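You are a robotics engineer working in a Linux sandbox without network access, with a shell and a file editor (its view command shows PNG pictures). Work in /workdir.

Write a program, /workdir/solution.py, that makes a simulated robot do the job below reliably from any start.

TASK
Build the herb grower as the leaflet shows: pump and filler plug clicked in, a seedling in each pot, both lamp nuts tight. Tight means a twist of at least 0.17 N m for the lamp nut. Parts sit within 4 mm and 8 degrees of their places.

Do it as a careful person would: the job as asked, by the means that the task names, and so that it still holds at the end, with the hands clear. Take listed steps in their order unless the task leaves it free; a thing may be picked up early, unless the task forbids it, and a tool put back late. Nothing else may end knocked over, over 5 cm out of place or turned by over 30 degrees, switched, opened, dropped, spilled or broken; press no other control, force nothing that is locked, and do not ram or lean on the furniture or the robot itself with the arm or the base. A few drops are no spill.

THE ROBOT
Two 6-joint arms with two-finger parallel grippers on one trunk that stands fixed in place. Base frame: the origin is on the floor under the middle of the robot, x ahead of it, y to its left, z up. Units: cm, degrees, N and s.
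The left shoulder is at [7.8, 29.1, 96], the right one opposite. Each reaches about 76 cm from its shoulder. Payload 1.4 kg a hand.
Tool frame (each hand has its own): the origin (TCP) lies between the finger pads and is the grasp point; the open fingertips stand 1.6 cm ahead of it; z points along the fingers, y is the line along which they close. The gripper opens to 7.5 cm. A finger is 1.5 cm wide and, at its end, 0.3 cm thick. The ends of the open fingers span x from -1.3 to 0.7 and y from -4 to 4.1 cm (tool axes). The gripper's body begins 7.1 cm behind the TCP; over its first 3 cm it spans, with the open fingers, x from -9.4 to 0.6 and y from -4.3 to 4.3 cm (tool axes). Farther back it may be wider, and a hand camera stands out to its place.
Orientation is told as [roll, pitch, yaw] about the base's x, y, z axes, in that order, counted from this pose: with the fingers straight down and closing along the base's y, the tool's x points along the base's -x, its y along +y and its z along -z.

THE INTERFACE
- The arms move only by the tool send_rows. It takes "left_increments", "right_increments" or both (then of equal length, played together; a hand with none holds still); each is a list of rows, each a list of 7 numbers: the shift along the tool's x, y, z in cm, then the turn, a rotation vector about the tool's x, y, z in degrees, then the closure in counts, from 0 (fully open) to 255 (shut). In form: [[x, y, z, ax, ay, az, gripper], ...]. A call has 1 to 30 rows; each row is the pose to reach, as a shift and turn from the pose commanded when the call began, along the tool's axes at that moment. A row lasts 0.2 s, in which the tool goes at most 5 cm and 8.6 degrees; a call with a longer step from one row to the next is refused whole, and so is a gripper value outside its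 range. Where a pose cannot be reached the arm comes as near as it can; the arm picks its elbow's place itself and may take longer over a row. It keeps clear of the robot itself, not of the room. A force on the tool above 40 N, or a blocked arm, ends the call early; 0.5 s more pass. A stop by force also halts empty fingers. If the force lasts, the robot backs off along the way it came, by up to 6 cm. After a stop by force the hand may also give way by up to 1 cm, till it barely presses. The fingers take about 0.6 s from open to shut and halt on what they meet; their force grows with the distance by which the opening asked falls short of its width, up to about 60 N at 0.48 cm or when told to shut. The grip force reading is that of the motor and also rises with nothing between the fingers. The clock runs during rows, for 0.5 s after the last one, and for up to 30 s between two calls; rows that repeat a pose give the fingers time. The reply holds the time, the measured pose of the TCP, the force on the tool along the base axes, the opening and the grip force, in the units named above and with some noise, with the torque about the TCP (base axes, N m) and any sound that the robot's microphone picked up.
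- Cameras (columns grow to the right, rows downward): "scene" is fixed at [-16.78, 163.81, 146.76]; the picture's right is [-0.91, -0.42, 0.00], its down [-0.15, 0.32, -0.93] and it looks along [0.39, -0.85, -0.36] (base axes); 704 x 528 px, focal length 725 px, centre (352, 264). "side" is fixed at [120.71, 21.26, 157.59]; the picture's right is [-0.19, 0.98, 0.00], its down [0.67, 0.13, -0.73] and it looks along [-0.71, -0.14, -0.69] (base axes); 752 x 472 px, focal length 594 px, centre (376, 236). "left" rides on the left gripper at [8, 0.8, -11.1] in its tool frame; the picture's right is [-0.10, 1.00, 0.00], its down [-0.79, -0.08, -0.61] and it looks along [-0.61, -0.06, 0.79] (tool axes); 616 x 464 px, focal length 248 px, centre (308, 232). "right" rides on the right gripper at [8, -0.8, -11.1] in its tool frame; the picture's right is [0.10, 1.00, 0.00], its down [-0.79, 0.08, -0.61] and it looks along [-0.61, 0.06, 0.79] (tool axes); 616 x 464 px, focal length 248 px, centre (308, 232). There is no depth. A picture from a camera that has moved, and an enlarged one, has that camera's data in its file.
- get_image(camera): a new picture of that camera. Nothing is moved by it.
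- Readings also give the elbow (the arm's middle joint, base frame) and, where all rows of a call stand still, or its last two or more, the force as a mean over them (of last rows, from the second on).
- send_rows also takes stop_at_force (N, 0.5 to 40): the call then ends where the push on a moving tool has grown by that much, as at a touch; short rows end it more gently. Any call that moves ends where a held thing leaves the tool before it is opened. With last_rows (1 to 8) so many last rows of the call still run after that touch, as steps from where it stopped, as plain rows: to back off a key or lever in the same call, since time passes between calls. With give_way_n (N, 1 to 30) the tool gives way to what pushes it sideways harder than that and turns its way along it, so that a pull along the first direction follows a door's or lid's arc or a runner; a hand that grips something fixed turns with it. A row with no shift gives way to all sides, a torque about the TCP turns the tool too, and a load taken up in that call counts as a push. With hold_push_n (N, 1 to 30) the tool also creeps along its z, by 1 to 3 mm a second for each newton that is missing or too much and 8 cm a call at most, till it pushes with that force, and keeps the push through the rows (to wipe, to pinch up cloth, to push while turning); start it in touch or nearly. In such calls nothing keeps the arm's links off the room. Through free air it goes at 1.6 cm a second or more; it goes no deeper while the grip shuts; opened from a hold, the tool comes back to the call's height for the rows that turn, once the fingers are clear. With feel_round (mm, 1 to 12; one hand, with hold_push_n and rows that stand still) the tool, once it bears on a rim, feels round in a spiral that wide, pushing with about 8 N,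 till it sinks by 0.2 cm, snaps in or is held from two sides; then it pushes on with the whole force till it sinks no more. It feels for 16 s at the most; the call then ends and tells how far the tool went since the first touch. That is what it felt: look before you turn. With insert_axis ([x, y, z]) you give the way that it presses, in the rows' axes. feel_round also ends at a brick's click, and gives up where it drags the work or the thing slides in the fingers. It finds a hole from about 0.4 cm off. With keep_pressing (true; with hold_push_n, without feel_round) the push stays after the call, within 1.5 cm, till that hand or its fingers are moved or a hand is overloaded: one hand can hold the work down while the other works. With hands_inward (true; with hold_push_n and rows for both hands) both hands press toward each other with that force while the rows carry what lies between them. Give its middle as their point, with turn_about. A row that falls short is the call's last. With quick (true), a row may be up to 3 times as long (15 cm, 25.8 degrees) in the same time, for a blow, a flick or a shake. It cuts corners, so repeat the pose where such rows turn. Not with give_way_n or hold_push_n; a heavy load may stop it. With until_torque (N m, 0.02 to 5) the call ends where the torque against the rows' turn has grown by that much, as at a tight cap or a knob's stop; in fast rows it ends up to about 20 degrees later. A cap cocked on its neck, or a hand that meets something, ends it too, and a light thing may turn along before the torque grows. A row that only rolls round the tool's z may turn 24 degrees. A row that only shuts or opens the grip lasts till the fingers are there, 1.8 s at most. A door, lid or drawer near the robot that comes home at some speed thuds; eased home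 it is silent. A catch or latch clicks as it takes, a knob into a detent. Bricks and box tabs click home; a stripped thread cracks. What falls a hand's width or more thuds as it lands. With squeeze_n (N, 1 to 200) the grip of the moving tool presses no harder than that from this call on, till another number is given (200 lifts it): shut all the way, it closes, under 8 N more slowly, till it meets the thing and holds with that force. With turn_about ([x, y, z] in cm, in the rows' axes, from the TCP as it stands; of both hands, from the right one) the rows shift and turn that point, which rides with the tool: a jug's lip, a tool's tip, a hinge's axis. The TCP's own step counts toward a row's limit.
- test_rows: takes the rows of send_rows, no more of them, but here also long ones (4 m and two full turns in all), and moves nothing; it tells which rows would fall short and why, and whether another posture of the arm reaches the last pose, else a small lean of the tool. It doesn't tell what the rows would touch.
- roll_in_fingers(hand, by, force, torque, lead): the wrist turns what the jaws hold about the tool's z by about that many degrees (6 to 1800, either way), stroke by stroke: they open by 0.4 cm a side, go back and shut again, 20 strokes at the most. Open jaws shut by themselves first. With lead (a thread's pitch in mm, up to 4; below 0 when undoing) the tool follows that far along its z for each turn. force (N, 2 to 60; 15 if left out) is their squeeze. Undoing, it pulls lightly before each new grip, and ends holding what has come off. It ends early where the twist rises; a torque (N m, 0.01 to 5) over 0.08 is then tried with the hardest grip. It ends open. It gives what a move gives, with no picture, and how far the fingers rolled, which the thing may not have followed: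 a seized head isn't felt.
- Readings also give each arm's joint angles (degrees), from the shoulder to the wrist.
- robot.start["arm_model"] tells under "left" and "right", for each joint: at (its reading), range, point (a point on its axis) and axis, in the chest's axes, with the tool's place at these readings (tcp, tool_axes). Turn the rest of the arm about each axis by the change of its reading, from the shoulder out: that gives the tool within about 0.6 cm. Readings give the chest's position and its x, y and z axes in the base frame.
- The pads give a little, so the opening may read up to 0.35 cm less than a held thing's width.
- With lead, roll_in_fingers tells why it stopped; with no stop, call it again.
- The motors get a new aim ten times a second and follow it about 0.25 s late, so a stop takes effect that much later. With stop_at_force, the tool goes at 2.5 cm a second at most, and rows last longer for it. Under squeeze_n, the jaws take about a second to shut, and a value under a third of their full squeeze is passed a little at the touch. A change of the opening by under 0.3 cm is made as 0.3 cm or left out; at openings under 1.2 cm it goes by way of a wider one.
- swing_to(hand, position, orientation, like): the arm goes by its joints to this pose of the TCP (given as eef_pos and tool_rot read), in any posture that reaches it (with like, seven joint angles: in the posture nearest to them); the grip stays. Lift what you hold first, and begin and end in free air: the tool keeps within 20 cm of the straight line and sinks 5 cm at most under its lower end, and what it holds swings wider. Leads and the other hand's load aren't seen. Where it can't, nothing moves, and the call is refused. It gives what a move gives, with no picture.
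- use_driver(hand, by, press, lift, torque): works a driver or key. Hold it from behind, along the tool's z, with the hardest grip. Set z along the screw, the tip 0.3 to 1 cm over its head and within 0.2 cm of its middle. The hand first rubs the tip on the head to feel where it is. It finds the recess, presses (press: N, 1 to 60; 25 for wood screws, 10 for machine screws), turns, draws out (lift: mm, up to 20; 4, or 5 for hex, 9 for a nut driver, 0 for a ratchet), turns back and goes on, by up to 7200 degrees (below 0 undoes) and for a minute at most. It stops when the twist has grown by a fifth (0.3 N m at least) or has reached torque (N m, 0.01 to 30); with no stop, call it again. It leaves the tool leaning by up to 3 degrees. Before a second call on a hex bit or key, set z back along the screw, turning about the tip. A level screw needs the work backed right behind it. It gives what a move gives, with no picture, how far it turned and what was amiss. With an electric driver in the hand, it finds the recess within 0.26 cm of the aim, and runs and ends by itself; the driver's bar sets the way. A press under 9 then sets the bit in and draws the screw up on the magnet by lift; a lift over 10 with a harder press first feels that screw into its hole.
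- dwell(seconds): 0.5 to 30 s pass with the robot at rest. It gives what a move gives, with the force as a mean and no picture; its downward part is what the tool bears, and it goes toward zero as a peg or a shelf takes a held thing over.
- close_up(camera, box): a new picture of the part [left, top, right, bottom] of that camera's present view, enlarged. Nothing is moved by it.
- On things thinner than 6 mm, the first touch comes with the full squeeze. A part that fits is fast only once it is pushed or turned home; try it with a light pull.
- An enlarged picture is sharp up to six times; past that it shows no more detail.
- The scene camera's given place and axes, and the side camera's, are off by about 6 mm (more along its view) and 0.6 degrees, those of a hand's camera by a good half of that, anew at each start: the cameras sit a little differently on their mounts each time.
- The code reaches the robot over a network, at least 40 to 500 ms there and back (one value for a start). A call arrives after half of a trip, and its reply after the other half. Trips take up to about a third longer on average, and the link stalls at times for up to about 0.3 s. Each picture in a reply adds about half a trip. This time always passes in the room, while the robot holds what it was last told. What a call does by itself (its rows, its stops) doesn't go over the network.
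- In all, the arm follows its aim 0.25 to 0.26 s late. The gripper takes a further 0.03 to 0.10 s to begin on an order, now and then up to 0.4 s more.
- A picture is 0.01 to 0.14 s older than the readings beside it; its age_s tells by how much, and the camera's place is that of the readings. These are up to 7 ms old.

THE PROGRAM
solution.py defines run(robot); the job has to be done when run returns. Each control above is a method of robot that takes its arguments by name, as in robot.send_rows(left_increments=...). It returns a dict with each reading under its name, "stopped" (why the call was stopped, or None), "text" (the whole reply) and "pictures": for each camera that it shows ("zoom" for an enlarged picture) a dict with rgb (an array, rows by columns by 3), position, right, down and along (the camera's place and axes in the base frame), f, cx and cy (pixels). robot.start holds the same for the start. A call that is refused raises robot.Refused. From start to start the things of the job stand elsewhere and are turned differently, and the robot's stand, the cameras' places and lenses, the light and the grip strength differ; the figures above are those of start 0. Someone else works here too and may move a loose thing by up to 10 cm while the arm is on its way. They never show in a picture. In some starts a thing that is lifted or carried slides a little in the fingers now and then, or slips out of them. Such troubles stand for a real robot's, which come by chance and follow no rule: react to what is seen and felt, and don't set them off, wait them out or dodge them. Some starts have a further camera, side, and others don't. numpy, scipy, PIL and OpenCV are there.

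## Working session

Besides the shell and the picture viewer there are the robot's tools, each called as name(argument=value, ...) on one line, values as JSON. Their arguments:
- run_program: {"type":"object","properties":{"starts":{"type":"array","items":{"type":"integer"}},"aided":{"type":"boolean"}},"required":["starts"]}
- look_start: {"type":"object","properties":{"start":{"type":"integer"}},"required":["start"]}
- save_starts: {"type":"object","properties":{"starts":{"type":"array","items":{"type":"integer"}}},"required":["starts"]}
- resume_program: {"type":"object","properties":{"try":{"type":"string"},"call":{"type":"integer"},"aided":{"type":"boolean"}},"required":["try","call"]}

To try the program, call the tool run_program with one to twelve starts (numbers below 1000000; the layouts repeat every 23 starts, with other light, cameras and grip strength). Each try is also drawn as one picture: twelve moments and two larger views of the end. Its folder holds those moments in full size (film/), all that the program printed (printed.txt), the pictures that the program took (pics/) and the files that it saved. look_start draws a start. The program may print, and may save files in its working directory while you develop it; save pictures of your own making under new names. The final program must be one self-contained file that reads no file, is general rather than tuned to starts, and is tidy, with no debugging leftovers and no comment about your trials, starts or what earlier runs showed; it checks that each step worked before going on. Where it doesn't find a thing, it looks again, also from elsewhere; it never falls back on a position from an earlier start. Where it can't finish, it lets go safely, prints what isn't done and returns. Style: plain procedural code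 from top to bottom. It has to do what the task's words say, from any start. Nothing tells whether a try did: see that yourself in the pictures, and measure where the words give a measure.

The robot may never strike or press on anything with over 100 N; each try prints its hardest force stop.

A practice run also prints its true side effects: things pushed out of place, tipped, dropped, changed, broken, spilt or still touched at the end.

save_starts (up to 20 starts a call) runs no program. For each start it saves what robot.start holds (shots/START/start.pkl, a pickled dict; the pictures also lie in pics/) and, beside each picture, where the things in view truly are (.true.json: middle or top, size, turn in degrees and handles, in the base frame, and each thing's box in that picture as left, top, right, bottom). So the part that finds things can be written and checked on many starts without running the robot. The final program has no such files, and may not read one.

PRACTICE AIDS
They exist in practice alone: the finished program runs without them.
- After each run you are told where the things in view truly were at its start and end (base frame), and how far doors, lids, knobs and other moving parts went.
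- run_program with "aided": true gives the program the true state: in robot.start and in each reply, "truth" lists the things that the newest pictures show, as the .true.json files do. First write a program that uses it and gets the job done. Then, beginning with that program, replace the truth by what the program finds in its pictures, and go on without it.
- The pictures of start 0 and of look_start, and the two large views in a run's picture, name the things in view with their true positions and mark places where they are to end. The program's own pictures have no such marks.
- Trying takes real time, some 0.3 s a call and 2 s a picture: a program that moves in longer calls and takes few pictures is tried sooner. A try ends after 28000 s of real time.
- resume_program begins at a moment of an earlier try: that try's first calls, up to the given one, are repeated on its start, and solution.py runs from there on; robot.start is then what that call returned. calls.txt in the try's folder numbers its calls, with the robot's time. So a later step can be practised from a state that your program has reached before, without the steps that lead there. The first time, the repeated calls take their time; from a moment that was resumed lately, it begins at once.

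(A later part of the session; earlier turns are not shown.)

```bash
cd /workdir && cat src/seat.py src/job.py
```

```text
# ---------------------------------------------------------------- putting parts on their seats

def dip(hand, poses):
    """Rise to the first of some poses and come down through the rest, each joint from the same side every time."""
    path = path_through(hand, [led(hand, T) for T in poses])
    wound = path[0] + np.where(path[0] > path[-1] - 0.02, STICKING, -STICKING)
    follow(hand, [wound] * 3 + path)
    return miss_of(hand, poses[-1])


def find_mouth(hand, key, host, mouth, turned):
    """Tap a point of the load round the mouth of its seat, a point of the host, and yield each time it drops in.

    `turned` gives the load's rotation for each height of that point over the mouth. Where a part drops in by little,
    the height of the rim is first felt beside the mouth."""
    arm, body = ARMS[hand], ARMS[hand]["load"]
    shallow = body["kind"] in ("pump", "plug", "nut")

    def poses(heights, aside):
        return [pose(apply(host["T"], mouth) + aside + h * UP, turned(h)) @ pose(-key) @ inv(arm["grasp"]) for h in heights]

    def tap(aside):
        """Touch down beside the mouth's middle and bear on it. Gives the height reached."""
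        dip(hand, poses([1.2, 0.8, 0.5, 0.3, 0.15, 0], aside))
        astray = apply(body["T"], key) - apply(host["T"], mouth) - aside
        path = path_through(hand, [led(hand, T) for T in poses([-0.15, -0.3] if shallow else [-0.2, -0.4, -0.65], aside)])
        follow(hand, path + [path[-1] + bearing(hand, path[-1], apply(body["T"], key), -force * UP) for force in (1, 2)])
        say(' peck', aside[:2], 'touch', astray + aside, 'landed', apply(body["T"], key) - apply(host["T"], mouth), arm["force"])  # DEV
        arm["lead"][:2] -= 0.7 * astray[:2]
        return apply(body["T"], key)[2] - apply(host["T"], mouth)[2]
    glide(hand, *poses([1.6], 0))
    for count in range(20):
        if count % 4 == 0:
            for _ in range(3):
                before = arm["grasp"]
                arm["lead"] += np.clip(dip(hand, poses([1.6, 1.2, 0.9, 0.7, 0.55, 0.4], 0)), -1, 1) * [1, 1, 0, 1, 1, 1]
                measure(hand, np.vstack([apply(host["T"], mouth), apply(body["T"], key) if key.any() else arm["T"][:3, 3]]), host)
                if max(np.divide(gap(before @ pose(key), arm["grasp"] @ pose(key)), (0.3, 2.5))) < 1:
                    break
            dropped = max(tap(0.5 * unit(arm["T"][:3, 1] * [1, 1, 0])), -0.22) - 0.18 if shallow else -0.55
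        if tap(0.05 * math.sqrt(count) * (count % 4 > 0) * turn([0, 0, 137.5 * count])[0]) < dropped:
            yield
    raise Trouble("the %s doesn't go into its seat" % body["kind"])


def lowered(hand, seat):
    """The tool's pose with its load let straight down to the height of a seat."""
    return shifted(ARMS[hand]["T"], (seat[2, 3] - ARMS[hand]["load"]["T"][2, 3]) * UP)


def insert(hand, host, seat):
    """Put a load into a close seat and push it home: the pump and the plug till they click."""
    body = ARMS[hand]["load"]
    kind = body["kind"]
    seat = offer(hand, seat, host)
    for _ in find_mouth(hand, np.zeros(3), host, seat[:3, 3] + DEPTHS[kind] * UP, lambda h: (host["T"] @ seat)[:3, :3]):
        T = lowered(hand, host["T"] @ seat)
        if kind in ("pump", "plug"):
            for force in (10, 22, 31):
                if not JOB["clicked"]:
                    press(hand, T, body["T"][:3, 3], force)
            if JOB["clicked"] or miss_of(hand, T)[2] > -0.1:
                break
        else:
            ARMS[hand]["lead"] /= 2
            glide(hand, T, 0.4)
            press(hand, T, body["T"][:3, 3], 7)
            if miss_of(hand, T)[2] > -0.3:
                break
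    let_go(hand, rise_of(kind, True), True)
    return seat


def drop_in(hand, host, seat):
    """Lower a tapering load most of the way into its seat, and let it settle there."""
    kind = ARMS[hand]["load"]["kind"]
    above = offer(hand, shifted(seat, FALLS[kind] * UP), host)
    T = host["T"] @ above @ inv(ARMS[hand]["grasp"])
    home_in(hand, shifted(T, (DEPTHS[kind] - FALLS[kind] + 0.4) * UP), 0.15)
    miss = glide(hand, T, 0.5)
    say('down', miss, ARMS[hand]["force"])  # DEV
    if miss[2] < -1.2:
        raise Trouble("the %s has met the rim of its seat" % kind)
    if miss[2] < -0.25:
        glide(hand, shifted(T, 0.8 * miss[:3]))
    let_go(hand, 4, True)
    return shifted(above, -FALLS[kind] * UP)


def leaning(tank, seat):
    """The pose in which the bar is let go: a little above its seat and leant toward the robot, which eases the reach."""
    return seat @ pose(0.4 * UP, turn([8 * np.sign(tank["T"][:2, 1] @ tank["T"][:2, 3]), 0, 0]))


def hang_bar(hand, tank, seat):
    """Thread the bar onto the stud next to the hand, with its other end raised, and then onto the other stud."""
    arm, tip = ARMS[hand], 17.15 * UP
    held = offer(hand, leaning(tank, seat), tank)
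    keys = sorted(np.outer(SOCKETS, [1, 0, 0]), key=lambda key: np.linalg.norm(apply(arm["grasp"], key)))
    posts = [min(of_kind("post"), key=lambda post: math.dist(middle_of(post), apply(tank["T"] @ held, key))) for key in keys]

    def pitched(rise):
        return (tank["T"] @ held)[:3, :3] @ turn([0, -np.degrees(rise / (2 * keys[1][0])), 0])
    next(find_mouth(hand, keys[0], posts[0], tip, lambda h: pitched(2.2)))
    keep('first stud')  # DEV
    next(find_mouth(hand, keys[1], posts[1], tip, lambda h: pitched(h + 1.2)))
    say('down', glide(hand, lowered(hand, tank["T"] @ held), 0.4), arm["force"])  # DEV
    glide(hand, lowered(hand, tank["T"] @ held), 0.4)
    let_go(hand, 4, True)
    return seat @ pose(R=turn([0, 0, 180 * (held[0, 0] < 0)]))


def check_seat(body, host, seat):
    """See that a part sits on its seat, or has clicked into it, and count it in with the grower. Else it is given up as lost."""
    body.pop("seat", None)
    body["T"] = host["T"] @ seat
    middle, views = middle_of(body), []
    for toward in (None, [-0.5, 0.4, 1], [-0.5, -0.4, 1]):
        hand = nearer_hand(middle)
        if toward is None:
            views += look(HANDS, corners_of(body), 2.5)
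        else:
            park(other_of(hand))
            views += look([hand], corners_of(body), 2.5) if aim(hand, middle + 2 * UP, 25, toward) else []
        refit(views, [whole_grower()], (0.6, 0.3, 0.15), True)
        body["T"] = host["T"] @ seat
        refit(views, [alone(body, 0.2, 0.2, 0.15, 3, 3, 2), whole_grower()])
        off = inv(host["T"] @ seat) @ body["T"]
        shift = apply(off, body["shape"]["middle"]) - body["shape"]["middle"]
        say('seat', body["kind"], shift, turn_of(off))  # DEV
        upright = angle(off[:3, 2], UP) < 2.5 + 14 / body["shape"]["radius"]
        if JOB["clicked"] or (body["match"] > 0.45 and np.hypot(*shift[:2]) < 0.45 and shift[2] < 0.22 and upright):
            body["T"] = host["T"] @ seat @ pose(shift * [0.7, 0.7, 0] * (not JOB["clicked"]), turn(turn_of(off) * UP))
            body["seat"] = inv(of_kind("tank")[0]["T"]) @ body["T"]
            return body
    lose(body)
    raise Trouble("the %s doesn't sit on its seat" % body["kind"])


# ---------------------------------------------------------------- screwing the nuts on

PITCH, THREAD = 0.1, 0.6  # a nut's way in a turn, and from the start of the thread down to the bar
SNUG, TIGHT = 0.17, 0.4  # twists as they are read, with the joints' friction in them


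def arc_of(hand, centre, grasp):
    """The widest turn, clockwise from a first heading to a last, that a hand can make about a nut on its stud."""
    headings = np.arange(0, 360, 5)
    tools = np.array([pose(centre, turn(heading * UP)) for heading in headings]) @ inv(grasp)
    world = world_for(hand, *of_kind("nut", "post"))
    free = [np.all(leeway(q) > [8, 8, 14, 12, 12, 12]) and room_at(hand, q, 3.8, world) > 0.3 for q in joints_for(hand, tools)]
    runs = [list(run) for fits, run in itertools.groupby(range(2 * len(free)), lambda i: free[i % len(free)]) if fits]
    widest = max(runs + [[0]], key=len)
    return 5 * widest[-1], 5 * widest[0]


def swing(hand, centre, grasp, first, last, push=0.0, step=17.0):
    """A path that turns a hand about a nut's axis while it bears down on it."""
    headings = np.linspace(first, last, math.ceil(abs(last - first) / step) + 1)
    return [q + bearing(hand, q, centre, -push * UP)
            for q in path_through(hand, [pose(centre, turn(heading * UP)) @ inv(grasp) for heading in headings])]


def stroke(hand, width, path, squeeze=200):
    """Open or shut the fingers, then follow a path briskly."""
    ARMS[hand]["counts"] = counts_for(width)
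    send({hand: [ARMS[hand]["command"]] + commands_for(hand, path)}, quick=True, squeeze_n=squeeze)


def start_nut(hand, post, seat):
    """Set a nut on its stud, from a heading at which the two cameras see it crosswise, and give it the first turn."""
    arm, nut = ARMS[hand], ARMS[hand]["load"]
    offer(hand, seat, post)
    mouth = seat[:3, 3] + DEPTHS["nut"] * UP
    first, last = arc_of(hand, apply(post["T"], mouth + 1.2 * UP), arm["grasp"])
    if first - last < 50:
        raise Trouble("the nut can't be turned as it is held")
    watched = unit((middle_of(post) - camera_now(other_of(hand))["eye"]["T"][:3, 3]) * [1, 1, 0])
    first = max(range(first, last + 49, -5), key=lambda heading: min(abs(turn(heading * UP)[:, 1] @ watched), 0.7))
    go(hand, *path_through(hand, [pose(apply(post["T"], mouth + 1.6 * UP), turn(first * UP)) @ inv(arm["grasp"])]))
    next(find_mouth(hand, np.zeros(3), post, mouth, lambda h: turn(first * UP)))
    centre = nut["T"][:3, 3].copy()
    press(hand, arm["T"], centre, 6)
    follow(hand, swing(hand, centre, arm["grasp"], first, last, 3, 8))
    say('started', first - last, nut["T"][:3, 3] - centre, arm["force"], arm["moment"])  # DEV
    follow(hand, swing(hand, centre, arm["grasp"], last, last))
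    let_go(hand, 2, True)
    return shifted(seat, THREAD * UP)


def tighten(hand, centre, grasp, first):
    """Turn a nut on by small steps with the hardest grip. Tells whether it got tight, and the heading reached."""
    shut_on(hand, "nut")
    twists = [0]
    for heading in np.arange(first, first - 50, -2.5):
        follow(hand, swing(hand, centre, grasp, heading, heading, 1))
        twists.append(ARMS[hand]["moment"][2])
        say('  twist', first - heading, ARMS[hand]["moment"], ARMS[hand]["force"], miss_of(hand, pose(centre, turn(heading * UP)) @ inv(grasp)))  # DEV
        if min(twists[-2:]) > TIGHT or np.mean(twists[-7:]) > 0.85 * TIGHT:
            return True, heading
        if max(twists[-2:]) < SNUG and heading < first - 20:
            break
    return False, heading


def screw_down(nut, post, seat):
    """Run a started nut down with a grip so light that it slips when the nut is snug, then tighten it."""
    centre = middle_of(nut) - 0.5 * UP
    options = [(hand, inv(hold)) for hand in HANDS for hold in grasps_of("nut")[0] if 0.4 < hold[0, 2] < 0.8 and hold[2, 2] < 0]
    hand, grasp = max(options, key=lambda option: np.subtract(*arc_of(option[0], centre, option[1])))
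    arm, (first, last) = ARMS[hand], arc_of(hand, centre, grasp)
    say('arc', hand, first, last, inv(grasp)[:3, 2])  # DEV
    heading, turned = (first + last) / 2, 0
    park(other_of(hand))
    arm["counts"] = counts_for(3.8)
    hover(hand, pose(centre, turn(heading * UP)) @ inv(grasp), 2.5)
    for count in itertools.count():
        if count % 5 == 0:
            views = look(HANDS, corners_of(nut), 4)
            refit(views, [whole_grower()], (0.6, 0.3, 0.15), True)
            refit(views, [alone(nut, 0.15, 0.15, 0.1, 0.5, 0.5, 0.5)])
            centre[:2] = middle_of(nut)[:2]
            say('nut height', (inv(post["T"] @ seat) @ nut["T"])[:3, 3], 'centre', centre)  # DEV
            glide(hand, pose(centre, turn(heading * UP)) @ inv(grasp))
        stroke(hand, 3.8, swing(hand, centre, grasp, heading, first))
        stroke(hand, WIDTHS["nut"] - 1, swing(hand, centre, grasp, first, last, 3 if count < 3 else 1), 9)
        heading, turned = last, turned + first - last
        say('turned', turned, miss_of(hand, pose(centre, turn(last * UP)) @ inv(grasp)), arm["force"], arm["moment"], arm["width"])  # DEV
        if not grips(hand, "nut") or turned > 1.6 * 360 * THREAD / PITCH:
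            set_fingers(hand, 3.8)
            del nut["seat"]
            nut["square"] = False
            raise Trouble("the nut doesn't run down its stud")
        sunk = min(PITCH * (first - last) / 360, centre[2] - (post["T"] @ seat)[2, 3] - 0.1)
        centre[2] -= sunk
        nut.update(T=shifted(nut["T"], -sunk * UP), seat=shifted(nut["seat"], -sunk * UP))
        if arm["moment"][2] > SNUG or turned > 360 * THREAD / PITCH:
            start = min(first, (first + last) / 2 + 15)
            stroke(hand, 3.8, swing(hand, centre, grasp, heading, start))
            tight, heading = tighten(hand, centre, grasp, start)
            if tight:
                break
        if count % 5 == 4:
            set_fingers(hand, 3.8)
    set_fingers(hand, 3.8)
    lift(hand, 2.5)


# ---------------------------------------------------------------- getting to know the table

def find_ground(views):
    points = calibrate(views)
    note(JOB["reply"])
    table = find_table(views, points)
    JOB["scene"] = of_kind("trunk") + [table, find_board(points, table)]
    learn_gains(views, JOB["wood"], WOOD_RGB, 35)
    JOB["scene"] += find_fittings(views)


def look_at(spot, toward=UP):
    """A view of a spot from about a direction, in a list that is empty if there is none to be had."""
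    hand = nearer_hand(spot)
    park(other_of(hand))
    return [take(hand)] if aim(hand, spot, 23, toward) else []


def sweep(count):
    """Views of spots that zigzag along the mat."""
    spots = [(x, 8 * (-1) ** i - 3, JOB["mat"] + 5) for i, x in enumerate(np.linspace(-46, 46, count))]
    return [view for spot in apply(of_kind("mat")[0]["T"], spots) for view in look_at(spot)]


def get_to_know():
    """Learn the arms' faults and find everything, by a look round and then closer looks all over the mat."""
    views = survey()
    find_ground(views)
    JOB["scene"].append(dict(of_kind("mat")[0], kind="unknown", shape=shape(solid(block(60, 25, JOB["mat"], JOB["mat"] + 7)))))
    views += sweep(14)
    find_ground(views)
    find_parts(views)
    if missing(COUNTS):
        views += sweep(11)
        find_parts(views)
    if missing(["tank"]):
        raise Trouble("the tank can't be found")
    of_kind("tank")[0]["seat"] = pose()
    for hand in HANDS:
        face_tank(hand)
    say('found', *['\n   %s m%.2f w%.2f %d %s' % (b["kind"], b["match"], b["weakest"], b["square"], truly(b, JOB["robot"].start.get("truth"))) for b in of_kind(*COUNTS)])  # DEV


def look_for(kind):
    """Look for a missing part: from several sides at the place where it was lost, then all over the mat."""
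    wanted = len(missing([kind]))
    place = JOB["lost"].get(kind, middle_of(*of_kind("tank")))
    spot = np.r_[place[:2], JOB["mat"] + 5]
    views = [view for i in range(4) for view in look_at(spot, 1.8 * UP + turn([0, 0, 90 * i + 35 * JOB["attempt"]])[0])]
    for wider in (False, True):
        if len(missing([kind])) == wanted:
            views += sweep(9 + JOB["attempt"] % 4) if wider else []
            find_parts(views)
        if len(missing([kind])) == wanted:
            find_fallen(views, kind, place)
    say('looked', len(views), 'missing', missing(COUNTS), JOB["scene"][-1]["kind"], truly(JOB["scene"][-1]))  # DEV
    if all("seat" in body for body in of_kind(kind)):
        raise Trouble("the %s can't be found" % kind)


# ---------------------------------------------------------------- the job

# The leaflet's steps: the part, the part that takes it, its places along that part, its height on it and how it is put.
STEPS = (("pump", "tank", (0,), 0.77, insert), ("deck", "tank", (0,), 5.3, insert), ("plug", "deck", (0,), 2.47, insert),
         ("pot", "deck", POT_HOLES, -2.15, drop_in), ("seedling", "pot", (0,), 0.33, drop_in),
         ("post", "tank", SOCKETS, 2.4, insert), ("bar", "tank", (0,), 17.35, hang_bar), ("nut", "post", (0,), 16.23, start_nut))


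def recover(kept_kind=None):
    """Take stock after a trouble and draw the hands back. A load is set down unless it is of a kind that is to be kept."""
    for hand, arm in ARMS.items():
        if arm["load"]:
            ask("dwell", seconds=1)
            if not grips(hand, arm["load"]["kind"]):
                lose(arm["load"])
                let_go(hand, 0, False)
        if room_at(hand, arm["true"], arm["width"], world_for(hand), carried_by(hand)) < 2.5:
            lift(hand, 4)
        if arm["load"] and arm["load"]["kind"] != kept_kind:
            set_down_anywhere(hand)


def seat_part(kind, host, seat, put):
    """Fetch a part unless one is held, put it on its seat and check it there. Gives the part."""
    hand = next((hand for hand in HANDS if ARMS[hand]["load"]), None)
    JOB["clicked"] = False
    if not hand:
        if missing([kind]):
            look_for(kind)
        for body in of_kind(kind) if kind not in ("pump", "plug", "nut") else ():
            if "seat" not in body and gap(body["T"], host["T"] @ seat)[0] < 0.6 and body["T"][2, 2] > 0.98:
                return check_seat(body, host, seat)
        if kind == "post":
            clear_site(host)
        hand = bring(kind, host["T"] @ (leaning(host, seat) if kind == "bar" else seat))
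    keep('holding ' + kind)  # DEV
    return check_seat(ARMS[hand]["load"], host, put(hand, host, seat))


def mount(kind, host, seat, put):
    """Get one part onto its seat, trying again after whatever goes wrong."""
    body = {}
    for attempt in range(8):
        JOB["attempt"] = attempt
        try:
            if attempt:
                recover(kind if attempt % 2 else None)
            if "seat" not in body:
                body = seat_part(kind, host, seat, put)
            if kind == "nut":
                screw_down(body, host, seat)
                check_seat(body, host, seat)
            body["done"] = True  # DEV
            return
        except (Trouble, JOB["robot"].Refused) as trouble:
            say('TROUBLE', trouble)  # DEV
            print("Trouble with the %s: %s" % (kind, trouble))
    raise Trouble("the %s couldn't be fitted" % kind)


def stand_clear():
    """Put down whatever is held and take both hands away."""
    for action, argument in ((recover, None), (park, "left"), (park, "right")):
        with contextlib.suppress(Trouble, JOB["robot"].Refused):
            action(argument)


def run(robot):
    steps = list(STEPS)
    try:
        resumed(robot)  # DEV
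        begin(robot)
        get_to_know()
        while steps:
            kind, host_kind, places, height, put = steps[0]
            source = np.mean([middle_of(body) for body in of_kind(kind, "tank")], axis=0)
            seats = [(host, pose([x, 0, height])) for host in of_kind(host_kind) for x in places]
            for host, seat in sorted(seats, key=lambda pair: -math.dist((pair[0]["T"] @ pair[1])[:3, 3], source)):
                if any(b.get("done") and gap(b["T"], host["T"] @ seat)[0] < 1.5 for b in of_kind(kind)): continue  # DEV
                keep('STEP ' + kind)  # DEV
                mount(kind, host, seat, put)
            steps.pop(0)
    except (Trouble, robot.Refused) as trouble:
        print("Not done: %s, because %s." % (", ".join(step[0] for step in steps), trouble))
    stand_clear()
    say('END', len(steps)); final_truth()  # DEV
```

```bash
cd /workdir && cat src/find.py src/fit.py src/see.py
```

```text
# ---------------------------------------------------------------- finding the parts

LOOK_ALIKES = (("tank",), ("deck",), ("bar",), ("plug",), ("nut",), ("pot", "pump", "seedling"), ("post",))
ALL_NUDGES = np.vstack([np.zeros(6), np.eye(6), -np.eye(6)])
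LEVEL_NUDGES = ALL_NUDGES[~ALL_NUDGES[:, 2:5].any(1)]


def resting(kind, x, y, floor, tilt, yaw):
    """A part with its middle over a place, its axis tilted toward a direction and its lowest point on a floor."""
    form, R = SHAPES[kind], turn([0, 0, yaw]) @ turn([0, tilt, 0])
    middle = R @ form["middle"]
    return dict(kind=kind, shape=form, T=pose([x - middle[0], y - middle[1], floor - (form["points"] @ R[2]).min()], R))


def colour_map(views, z, known):
    """For each cell of the map at a height, how far the views agree on each colour there, leaving out known solids."""
    total = np.zeros((*MAP_SIZE, OTHER + 1), np.float32)
    for view in views:
        shown = np.float32(~view["hidden"])
        for pixels, depth in (project(view, points) for points in known):
            if depth.max() > 1:
                cv2.fillConvexPoly(shown, cv2.convexHull(np.int32(np.round(pixels[depth > 1]))), 0)
        rgb, weight = from_above(view, view["smooth"], z), from_above(view, cv2.erode(shown, None), z) * sharpness(view, z)
        total[weight > 0.1] += colours_of(rgb[weight > 0.1] * view["gain"]) * weight[weight > 0.1, None]
    return total / (total[..., OTHER:] + 0.2)


def likely_places(kind, colours):
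    """Places and directions at which a colour map looks most like a part from above."""
    size = int(SHAPES[kind]["radius"] / CELL) + 8
    cells = (np.indices((2 * size + 1,) * 2).reshape(2, -1).T - size) * CELL
    rays = unit(np.c_[cells, np.full(len(cells), -500)])
    best, yaws = np.zeros(MAP_SIZE, np.float32), np.zeros(MAP_SIZE)
    for yaw in range(0, 180, 4) if size > 25 else (0,):
        seen = cast(500 * UP, rays, [resting(kind, 0, 0, 0, RESTS[kind][0], yaw)])[2].reshape(2 * size + 1, -1)
        inside = seen != OTHER
        around = ndimage.binary_dilation(inside, iterations=7) & ~ndimage.binary_dilation(inside, iterations=2)
        score = sum(cv2.filter2D(colours[..., colour] ** 2, -1, (seen == colour) / inside.sum() - around / around.sum())
                    for colour in np.unique(seen[inside]))
        yaws[score > best] = yaw
        best = np.maximum(best, score)
    peaks = (best == ndimage.maximum_filter(best, 13)) & (best > 0.12) & JOB["on table"]
    return np.c_[MAP[peaks], yaws[peaks]][np.argsort(-best[peaks])]


def best_views(views, point, count=6):
    """The nearest views that show a point."""
    def shows(view):
        pixel, depth = project(view, point)
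        return in_picture(view, pixel, depth, 10) and not view["hidden"][int(pixel[1]), int(pixel[0])]
    return sorted(filter(shows, views), key=lambda view: np.linalg.norm(view["eye"]["T"][:3, 3] - point) / view["f"])[:count]


def patches_of(views, point, radius, scene):
    """Bundles of sight lines round a point, with the colours seen and what the known things explain of them."""
    patches = []
    spacing = max(0.3, radius / 25)
    for view in views:
        origin = view["eye"]["T"][:3, 3]
        across = np.linalg.svd([point - origin])[2][1:]
        grid = np.mgrid[-radius:radius:spacing, -radius:radius:spacing].reshape(2, -1).T
        points = point + grid[np.linalg.norm(grid, axis=1) < radius] @ across
        pixels, depth = project(view, points)
        u, v = np.clip(np.round(pixels), 0, view["size"] - 1).astype(int).T
        keep = in_picture(view, pixels, depth) & ~view["hidden"][v, u]
        rays, suits = unit(points[keep] - origin), colours_of(view["smooth"][v[keep], u[keep]] * view["gain"])
        suits[:, OTHER] = 0.5
        depth, _, colour = cast(origin, rays, scene)
        patches.append(dict(origin=origin, rays=rays, suits=suits, depth=depth, area=spacing ** 2 / len(views),
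                            explained=suits[np.arange(len(rays)), colour]))
    return patches


def likeness(body, patches):
    """How much more of the patches a body would explain, and how much of them it would cover, in cm2."""
    gain, area = 0.0, 0.0
    for patch in patches:
        depth, _, colour = cast(patch["origin"], patch["rays"], [body])
        k = np.flatnonzero(depth < patch["depth"])
        gain += (patch["suits"][k, colour[k]] - patch["explained"][k]).sum() * patch["area"]
        area += len(k) * patch["area"]
    return gain, area


def identify(views, guesses, nudges):
    """The part that best explains what the views show at one place, from guesses that are nudged about and fitted."""
    radius = max(guess["shape"]["radius"] for guess in guesses)
    patches = patches_of(views, np.mean([middle_of(guess) for guess in guesses], axis=0), radius + 2, JOB["scene"])
    tried = []
    for guess in sorted(guesses, key=lambda guess: -likeness(guess, patches)[0]):
        if len(tried) < 5 and all(other["kind"] != guess["kind"] or angle(other["T"][:3, 2], guess["T"][:3, 2]) > 40
                                  for other in tried):
            for step in (1.0, 1.0, 0.7, 0.5, 0.3) * (len(nudges) // 6):
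                nudged = [shifted(about(middle_of(guess), by[3:] * 40 / radius) @ guess["T"], by[:3]) for by in step * nudges]
                guess["T"] = max(nudged, key=lambda T: likeness(dict(guess, T=T), patches)[0])
            tried.append(fitted(guess, views, patches))
    best = max(tried, key=merit)
    if best["kind"] in ("pump", "post", "plug"):
        tried.append(fitted(dict(best, T=best["T"] @ about(best["shape"]["middle"] - 0.25 * UP, [180, 0, 0])), views, patches))
    print('     ',middle_of(best),len(views),*['%s %d g%.1f s%.2f m%.2f|'%(g['kind'],angle(g['T'][:3,2],UP),g['gain'],g['gain']/(g['area']+.01),g['match']) for g in sorted(tried,key=merit)[::-1][:3]])  # DEV
    return max(tried, key=merit)


def fitted(guess, views, patches):
    tilting = 40 / max(guess["shape"]["radius"], 2)
    fit(views, [alone(guess, 1.5, 1.5, 0.7, tilting, tilting, 30)], JOB["scene"], (1.0, 0.7, 0.4, 0.25), True)
    guess["gain"], guess["area"] = likeness(guess, patches)
    return guess


def merit(guess):
    return guess["gain"] * (0.3 + guess["match"])


def admit(body, views, least):
    """Add a part to the scene if it fits well enough, set squarely on its floor if it fits about as well that way."""
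    if body["match"] > least and body["gain"] > 0.3 + 0.3 * body["area"]:
        kind, T, middle = body["kind"], body["T"], middle_of(body)
        tilt = min((tilt for tilt in RESTS[kind] if tilt != 45), key=lambda tilt: abs(tilt - angle(T[:3, 2], UP)))
        yaw = np.degrees(np.arctan2(*T[1::-1, 2 if tilt % 180 else 0]))
        square = min((resting(kind, *middle[:2], JOB["table"] + floor, tilt, yaw) for floor in (0, 0.9, 1.7)),
                     key=lambda one: math.dist(middle_of(one), middle))
        fit(views, [alone(square, 0.5, 0.5, 0.02, 0.02, 0.02, 10)], JOB["scene"], (0.5, 0.25), True)
        body["square"] = square["match"] > body["match"] - 0.08
        JOB["scene"].append(dict(body, T=square["T"]) if body["square"] else body)


def of_kind(*kinds):
    return [body for body in JOB["scene"] if body["kind"] in kinds]


def missing(kinds):
    return [kind for kind in kinds for _ in range(COUNTS[kind] - len(of_kind(kind)))]


def find_parts(views):
    """Add to the scene those missing parts that the views show lying free, the plainest first."""
    for kinds, least in itertools.product(LOOK_ALIKES, (0.72, 0.6, 0.45)):
        if not missing(kinds):
            continue
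        z = JOB["table"] + HEIGHTS[kinds[0]]
        known = [apply(body["T"], body["shape"]["skin"]) for body in of_kind(*COUNTS, "board")]
        for x, y, yaw in likely_places(kinds[0], colour_map(views, z, known))[:len(missing(kinds)) + 3]:
            near = best_views(views, np.array([x, y, z]))
            guesses = [resting(kind, x, y, JOB["table"] + floor, tilt, yaw + spin) for kind in sorted(set(missing(kinds)))
                       for tilt in RESTS[kind] for floor in ((0.5, 1.6) if kind == "post" else (0.1, 0.9))
                       for spin in (range(0, 360, 180 if kind == "post" else 30) if tilt % 180 else (0,))]
            if guesses and len(near) > 1:
                admit(identify(near, guesses, LEVEL_NUDGES), near, least)


def find_fallen(views, kind, place):
    """Add to the scene a part that lies anyhow near a place, on or in other things: there the views show its colour unexplained."""
    form = SHAPES[kind]
    points = np.mgrid[-20:20:0.8, -20:20:0.8, 0.6:23:0.8].reshape(3, -1).T + [*place[:2], JOB["table"]]
    room = clearances(points, JOB["scene"], 5)
    points = points[(room > 0.2) & (room < min(form["radius"] + 1, 5))]
    votes, voters = np.zeros(len(points)), np.full(len(points), 0.5)
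    for view in views:
        origin, (pixels, depth) = view["eye"]["T"][:3, 3], project(view, points)
        u, v = np.clip(np.round(pixels), 0, view["size"] - 1).astype(int).T
        met, _, colour = cast(origin, unit(points - origin), JOB["scene"])
        suits = colours_of(view["smooth"][v, u] * view["gain"])
        shown = in_picture(view, pixels, depth) & ~view["hidden"][v, u] & (met > np.linalg.norm(points - origin, axis=1))
        votes += shown * suits[:, form["solids"][0]["colour"]] * (1 - 0.6 * suits[np.arange(len(points)), colour])
        voters += shown
    votes /= voters
    wanted = len(missing([kind]))
    for _ in range(3):
        if len(missing([kind])) < wanted or np.sum(votes > 0.5) < 3:
            return
        cloud = points[votes > max(0.5, 0.75 * votes.max())]
        cloud = cloud[max(KDTree(cloud).query_ball_point(cloud, form["radius"]), key=len)]
        middle = cloud.mean(0)
        yaw = np.degrees(np.arctan2(*np.linalg.svd(cloud - middle, full_matrices=False)[2][0, 1::-1]))
        turns = [turn([0, 0, yaw + spin]) @ turn([0, tilt, 0]) for tilt in (0, 40, 65, 90, 115, 140, 180)
                 for spin in (range(0, 360, 30) if tilt % 180 else (0,))]
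        near = best_views(views, middle)
        if len(near) > 1:
            admit(identify(near, [dict(kind=kind, shape=form, T=pose(middle, R) @ pose(-form["middle"])) for R in turns], ALL_NUDGES), near, 0.5)
        votes[np.linalg.norm(points - middle, axis=1) < form["radius"] + 1] = 0


def forget(body):
    JOB["scene"] = [other for other in JOB["scene"] if other is not body]


# ---------------------------------------------------------------- fitting shapes to pictures

CONTRASTS = np.array([[0.33, 0.7, -0.35], [0.33, -0.7, -0.35], [0.33, 0.0, 0.7]], np.float32)
SWELL = 0.04  # how much fatter or thinner than its shape a thing may look


def outline(body, view, scene):
    """Points on the edges of a body that a view should show, with the colours expected on both sides.

    A face that is seen nearly edge on mirrors the room, so no colour is expected of it."""
    origin = view["eye"]["T"][:3, 3]
    eye = apply(inv(body["T"]), origin)
    a, b, left, right = body["shape"]["edges"].transpose(1, 0, 2)
    sees_left, sees_right = ((eye - a) * left).sum(1) > 0, ((eye - a) * right).sum(1) > 0
    shown = (sees_left != sees_right) | (sees_left & ((left * right).sum(1) < 0.5))
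    a, b = a[shown], b[shown]
    spacing = np.maximum(4 * np.linalg.norm((a + b) / 2 - eye, axis=1) / view["f"], 0.05 + body["shape"]["radius"] / 80)
    local, which = along_edges(a, b, spacing)
    points = apply(body["T"], local)
    pixels, depth = project(view, points)
    keep = in_picture(view, pixels, depth)
    if keep.sum() < 6:
        return None
    local, points, pixels, depth, which = local[keep], points[keep], pixels[keep], depth[keep], which[keep]
    tangent = unit(project(view, points + 0.01 * unit(b - a)[which] @ body["T"][:3, :3].T)[0] - pixels)
    normal = tangent[:, ::-1] * [1, -1]
    scale = view["f"] / depth
    aside = np.maximum(1.2, 0.05 * scale)[:, None] * normal
    bodies = [body] + [other for other in scene if other is not body] + view["arms"]
    met, who, colour = [v.reshape(5, -1) for v in
                        cast(origin, rays_of(view, np.vstack([pixels + k * aside for k in (0, -1, 1, -3, 3)])), bodies)]
    distance = np.linalg.norm(points - origin, axis=1)
    covered = (who > 0) & (met < distance - 0.3) & (who >= len(bodies) - len(view["arms"]))
    keep = (met[0] > distance - 0.15) & ~covered.any(0) & (who[1:3] == 0).any(0)
    keep &= (colour[1] != colour[2]) | ~np.isin(colour[1], (BLACK, BROWN))
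    colour[1:3][(who[1:3] == who[3:]) & (np.abs(met[1:3] - met[3:]) * scale > 7 * np.linalg.norm(aside, axis=1))] = OTHER
    if keep.sum() < 6:
        return None
    return dict(body=body, view=view, local=local[keep], pixels=pixels[keep], normal=normal[keep], scale=scale[keep],
                colours=colour[1:3, keep].T, outward=(who[1, keep] == 0) * 1.0 - (who[2, keep] == 0))


def search_edges(line, reach):
    """Look across an outline, `reach` cm to either side, for the three likeliest edges at each point."""
    step = np.maximum(0.6, reach * line["scale"] / 14)
    steps = np.arange(-17, 18)
    across = line["pixels"][:, None] + (step[:, None] * steps)[..., None] * line["normal"][:, None]
    sideways = (line["normal"][:, ::-1] * [1, -1] * np.maximum(1.2, 0.04 * line["scale"])[:, None])[:, None]
    rgb = sum(sample(line["view"]["smooth"], across + k * sideways) * line["view"]["gain"] for k in (-1, 0, 1)) / 3
    slope = np.linalg.norm((rgb[:, 2:] - rgb[:, :-2]) @ CONTRASTS, axis=2)
    before, here, after = slope[:, 1:-3], slope[:, 2:-2], slope[:, 3:-1]
    place = (steps[3:-3] + np.clip(0.5 * (after - before) / np.maximum(2 * here - before - after, 1e-3), -0.5, 0.5))
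    place *= step[:, None]
    score = here ** 2 / (here ** 2 + 12.0 ** 2) * (here >= before) * (here > after) * (here > 4)
    score *= np.abs(place) < (reach * line["scale"] + 2)[:, None]
    suits = np.take_along_axis(colours_of(rgb), line["colours"][:, None], 2)
    unknown = line["colours"] == OTHER
    suits -= 0.7 * suits[..., ::-1] * (unknown > unknown[:, ::-1])[:, None]
    score *= (0.15 + 0.85 * suits[:, :-6, 0]) * (0.15 + 0.85 * suits[:, 6:, 1])
    best = np.argsort(-score, axis=1)[:, :3]
    line["found"], line["score"] = np.take_along_axis(place, best, 1), np.take_along_axis(score, best, 1)


def alone(body, *doubt):
    """A group of one body, with its doubt told about its middle."""
    return [body], doubt, pose(middle_of(body))


def fit(views, groups, scene, reaches=(0.6, 0.25, 0.1), steady=False):
    """Move bodies, and within their doubt the cameras, till the outlines lie on the edges in the pictures.

    A group holds bodies that move as one, how far they may be from where they are believed to be, in cm and degrees,
    and the frame in which that is told. Each body is given the number of its outline points in view, the share of
    them that found an edge, and that share for the direction in which it is least."""
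    eyes = {id(view["eye"]): view["eye"] for view in views}.values()
    bodies = [body for group in groups for body in group[0]]
    groups = groups + [([eye], (1e-3, 1e-3) if steady else eye["doubt"], eye["T"]) for eye in eyes]
    pivots = [frame[:3, 3].copy() for _, _, frame in groups]
    number = {id(thing): i for i, group in enumerate(groups) for thing in group[0]}
    firmness = block_diag(*[frame[:3, :3] / half ** 2 @ frame[:3, :3].T for _, doubt, frame in groups
                            for half in np.repeat(doubt, 6 // len(doubt)).reshape(2, 3)])
    slots, moved = np.arange(len(firmness)).reshape(-1, 6), np.zeros(len(firmness))
    lines = []
    for reach in reaches:
        lines = [line for view in views for body in bodies for line in [outline(body, view, scene)] if line]
        for line in lines:
            search_edges(line, reach)
        for width in np.array([0.7, 0.5, 0.35, 0.25, 0.2]) * reach:
            H, g = firmness.copy(), -firmness @ moved
            for line in lines:
                body, view = line["body"], line["view"]
                C = view["eye"]["T"]
                points = apply(body["T"], line["local"])
                pixels, depth = project(view, points)
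                misses = line["found"] - ((pixels - line["pixels"]) * line["normal"]).sum(1)[:, None]
                trust = line["score"] / (1 + misses ** 2 / (1 + (1.5 * width * line["scale"][:, None]) ** 2)) ** 2
                pick = np.arange(len(trust)), trust.argmax(1)
                noise = np.hypot(0.6, 0.03 * line["scale"])
                line["off"] = np.where(line["score"][pick] > 0.08, np.abs(misses[pick]) / noise, np.inf)
                weight = trust[pick] / noise ** 2 / (3 + len(noise) / (10 * body["shape"]["radius"]))
                pull = np.c_[view["f"] * line["normal"], -((pixels - view["centre"]) * line["normal"]).sum(1)]
                pull = line["pull"] = pull / np.maximum(depth, 1)[:, None] @ C[:3, :3].T
                i, j = number[id(body)], number[id(view["eye"])]
                J = np.c_[pull, np.radians(np.cross(points - pivots[i], pull)), -pull, -np.radians(np.cross(points - pivots[j], pull))]
                k, swell = np.r_[slots[i], slots[j]], SWELL * line["outward"] * line["scale"]
                weighed = (J - np.outer(swell, swell * weight @ J) / (1 + swell * weight @ swell)) * weight[:, None]
                H[np.ix_(k, k)] += weighed.T @ J
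                g[k] += weighed.T @ misses[pick]
            change = np.linalg.solve(H, g)
            moved += change
            for group, pivot, step in zip(groups, pivots, change.reshape(-1, 6)):
                for thing in group[0]:
                    thing["T"] = shifted(about(pivot, step[3:]) @ thing["T"], step[:3])
                pivot += step[:3]
    for body in bodies:
        off = np.concatenate([line["off"] for line in lines if line["body"] is body] + [[np.inf]])
        pull = unit(np.vstack([line["pull"] for line in lines if line["body"] is body] + [UP]))
        near = off < 3.5
        shares = np.linalg.eigvals(np.linalg.solve(pull.T @ pull + np.eye(3), pull[near].T @ pull[near] + near.mean() * np.eye(3)))
        body.update(seen=len(off) - 1, match=np.mean(off < 2), weakest=shares.real.min())
    return lines


# ---------------------------------------------------------------- taking pictures

def project(view, points):
    """Pixel places and depths of points in a view."""
    C = view["eye"]["T"]
    local = (points - C[:3, 3]) @ C[:3, :3]
    depth = np.maximum(local[..., 2], 0.3)
    return view["f"] * local[..., :2] / depth[..., None] + view["centre"], local[..., 2]


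def rays_of(view, pixels):
    flat = (pixels - view["centre"]) / view["f"]
    return unit(np.c_[flat, np.ones(len(flat))]) @ view["eye"]["T"][:3, :3].T


def in_picture(view, pixels, depth, border=3):
    return (depth > 2) & np.all((pixels > border) & (pixels < view["size"] - 1 - border), axis=-1)


def sample(image, pixels):
    pixels = pixels.astype(np.float32)
    return cv2.remap(image, pixels[..., 0], pixels[..., 1], cv2.INTER_LINEAR, borderMode=cv2.BORDER_REPLICATE)


def ramp(values, nought, full):
    return np.clip((values - nought) / (full - nought), 0, 1)


def colours_of(rgb):
    """How well pixels, times their camera's gain, suit each of the named colours, from 0 to 1, along a last axis."""
    r, g, b = np.moveaxis(np.log(rgb + np.float32(12)), -1, 0)
    light = (r + g + b) / 3
    leaf = ramp(g - r, 0.05, 0.2) * ramp(g - b, 0.08, 0.25)
    blue = ramp(b - r, 0.3, 0.6) * ramp(b - g, 0.12, 0.3)
    plain = (1 - leaf) * (1 - blue)
    dark, ruddy = np.maximum(plain * ramp(light, 4.45, 4.0), ramp(light, 3.6, 3.2)), ramp(r - g, 0.12, 0.26)
    return np.stack([dark * (1 - 0.3 * ruddy),
                     dark * (0.7 + 0.3 * ruddy),
                     leaf * ramp(b - r, -0.5, -0.25),
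                     blue,
                     plain * ramp(light, 4.2, 4.7) * ramp(b - r, -0.26, -0.13),
                     plain * ramp(light, 3.8, 4.2) * ramp(b - r, -0.36, -0.16),
                     plain * ramp(light, 3.9, 4.3) * ramp(b - r, -0.13, -0.28),
                     np.ones_like(light)], axis=-1)


def covered_by(view, bodies):
    """The part of a picture that these bodies cover, with a rim round it."""
    u, v = np.meshgrid(np.arange(3.5, view["size"][0], 8), np.arange(3.5, view["size"][1], 8))
    who = cast(view["eye"]["T"][:3, 3], rays_of(view, np.c_[u.ravel(), v.ravel()]), bodies)[1].reshape(u.shape)
    return cv2.resize(cv2.dilate((who >= 0).astype(np.uint8), np.ones((3, 3))), tuple(view["size"].tolist())) > 0


def camera_now(camera):
    """A camera as it stands, without a picture."""
    lens = JOB["lenses"][camera]
    if camera in HANDS:
        return dict(lens, eye=dict(T=ARMS[camera]["T"] @ ARMS[camera]["mount"] @ seat_of(camera), doubt=(0.08, 0.1)))
    return dict(lens, eye=dict(T=lens["T"], doubt=(0.2, 0.06)))


def take(camera, points=None):
    """A view from a camera: the whole picture, or the part round some points, enlarged."""
    view = dict(camera_now(camera), camera=camera)
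    if points is None:
        picture = JOB["robot"].get_image(camera=camera)["pictures"][camera]
    else:
        pixels = np.clip(project(view, points)[0], 0, view["size"])
        half = np.clip((np.ptp(pixels, axis=0) / view["size"]).max(), 1 / 6, 1) * view["size"] / 2
        middle = np.clip((pixels.min(0) + pixels.max(0)) / 2, half, view["size"] - half)
        box = np.round(np.r_[middle - half, middle + half]).astype(int).tolist()
        picture = JOB["robot"].close_up(camera=camera, box=box)["pictures"]["zoom"]
    view.update(lens_of(picture), rgb=picture["rgb"], arms=robot_bodies("left") + robot_bodies("right"))
    if camera in HANDS:
        arm = ARMS[camera]
        view.update(q=arm["q"], way=arm["way"], read=camera_read(picture))
        view["eye"]["T"] = arm["mend"] @ view["read"] @ seat_of(camera)
    view.update(hidden=covered_by(view, view["arms"]), smooth=cv2.GaussianBlur(view["rgb"], (0, 0), 0.6))
    return view
```

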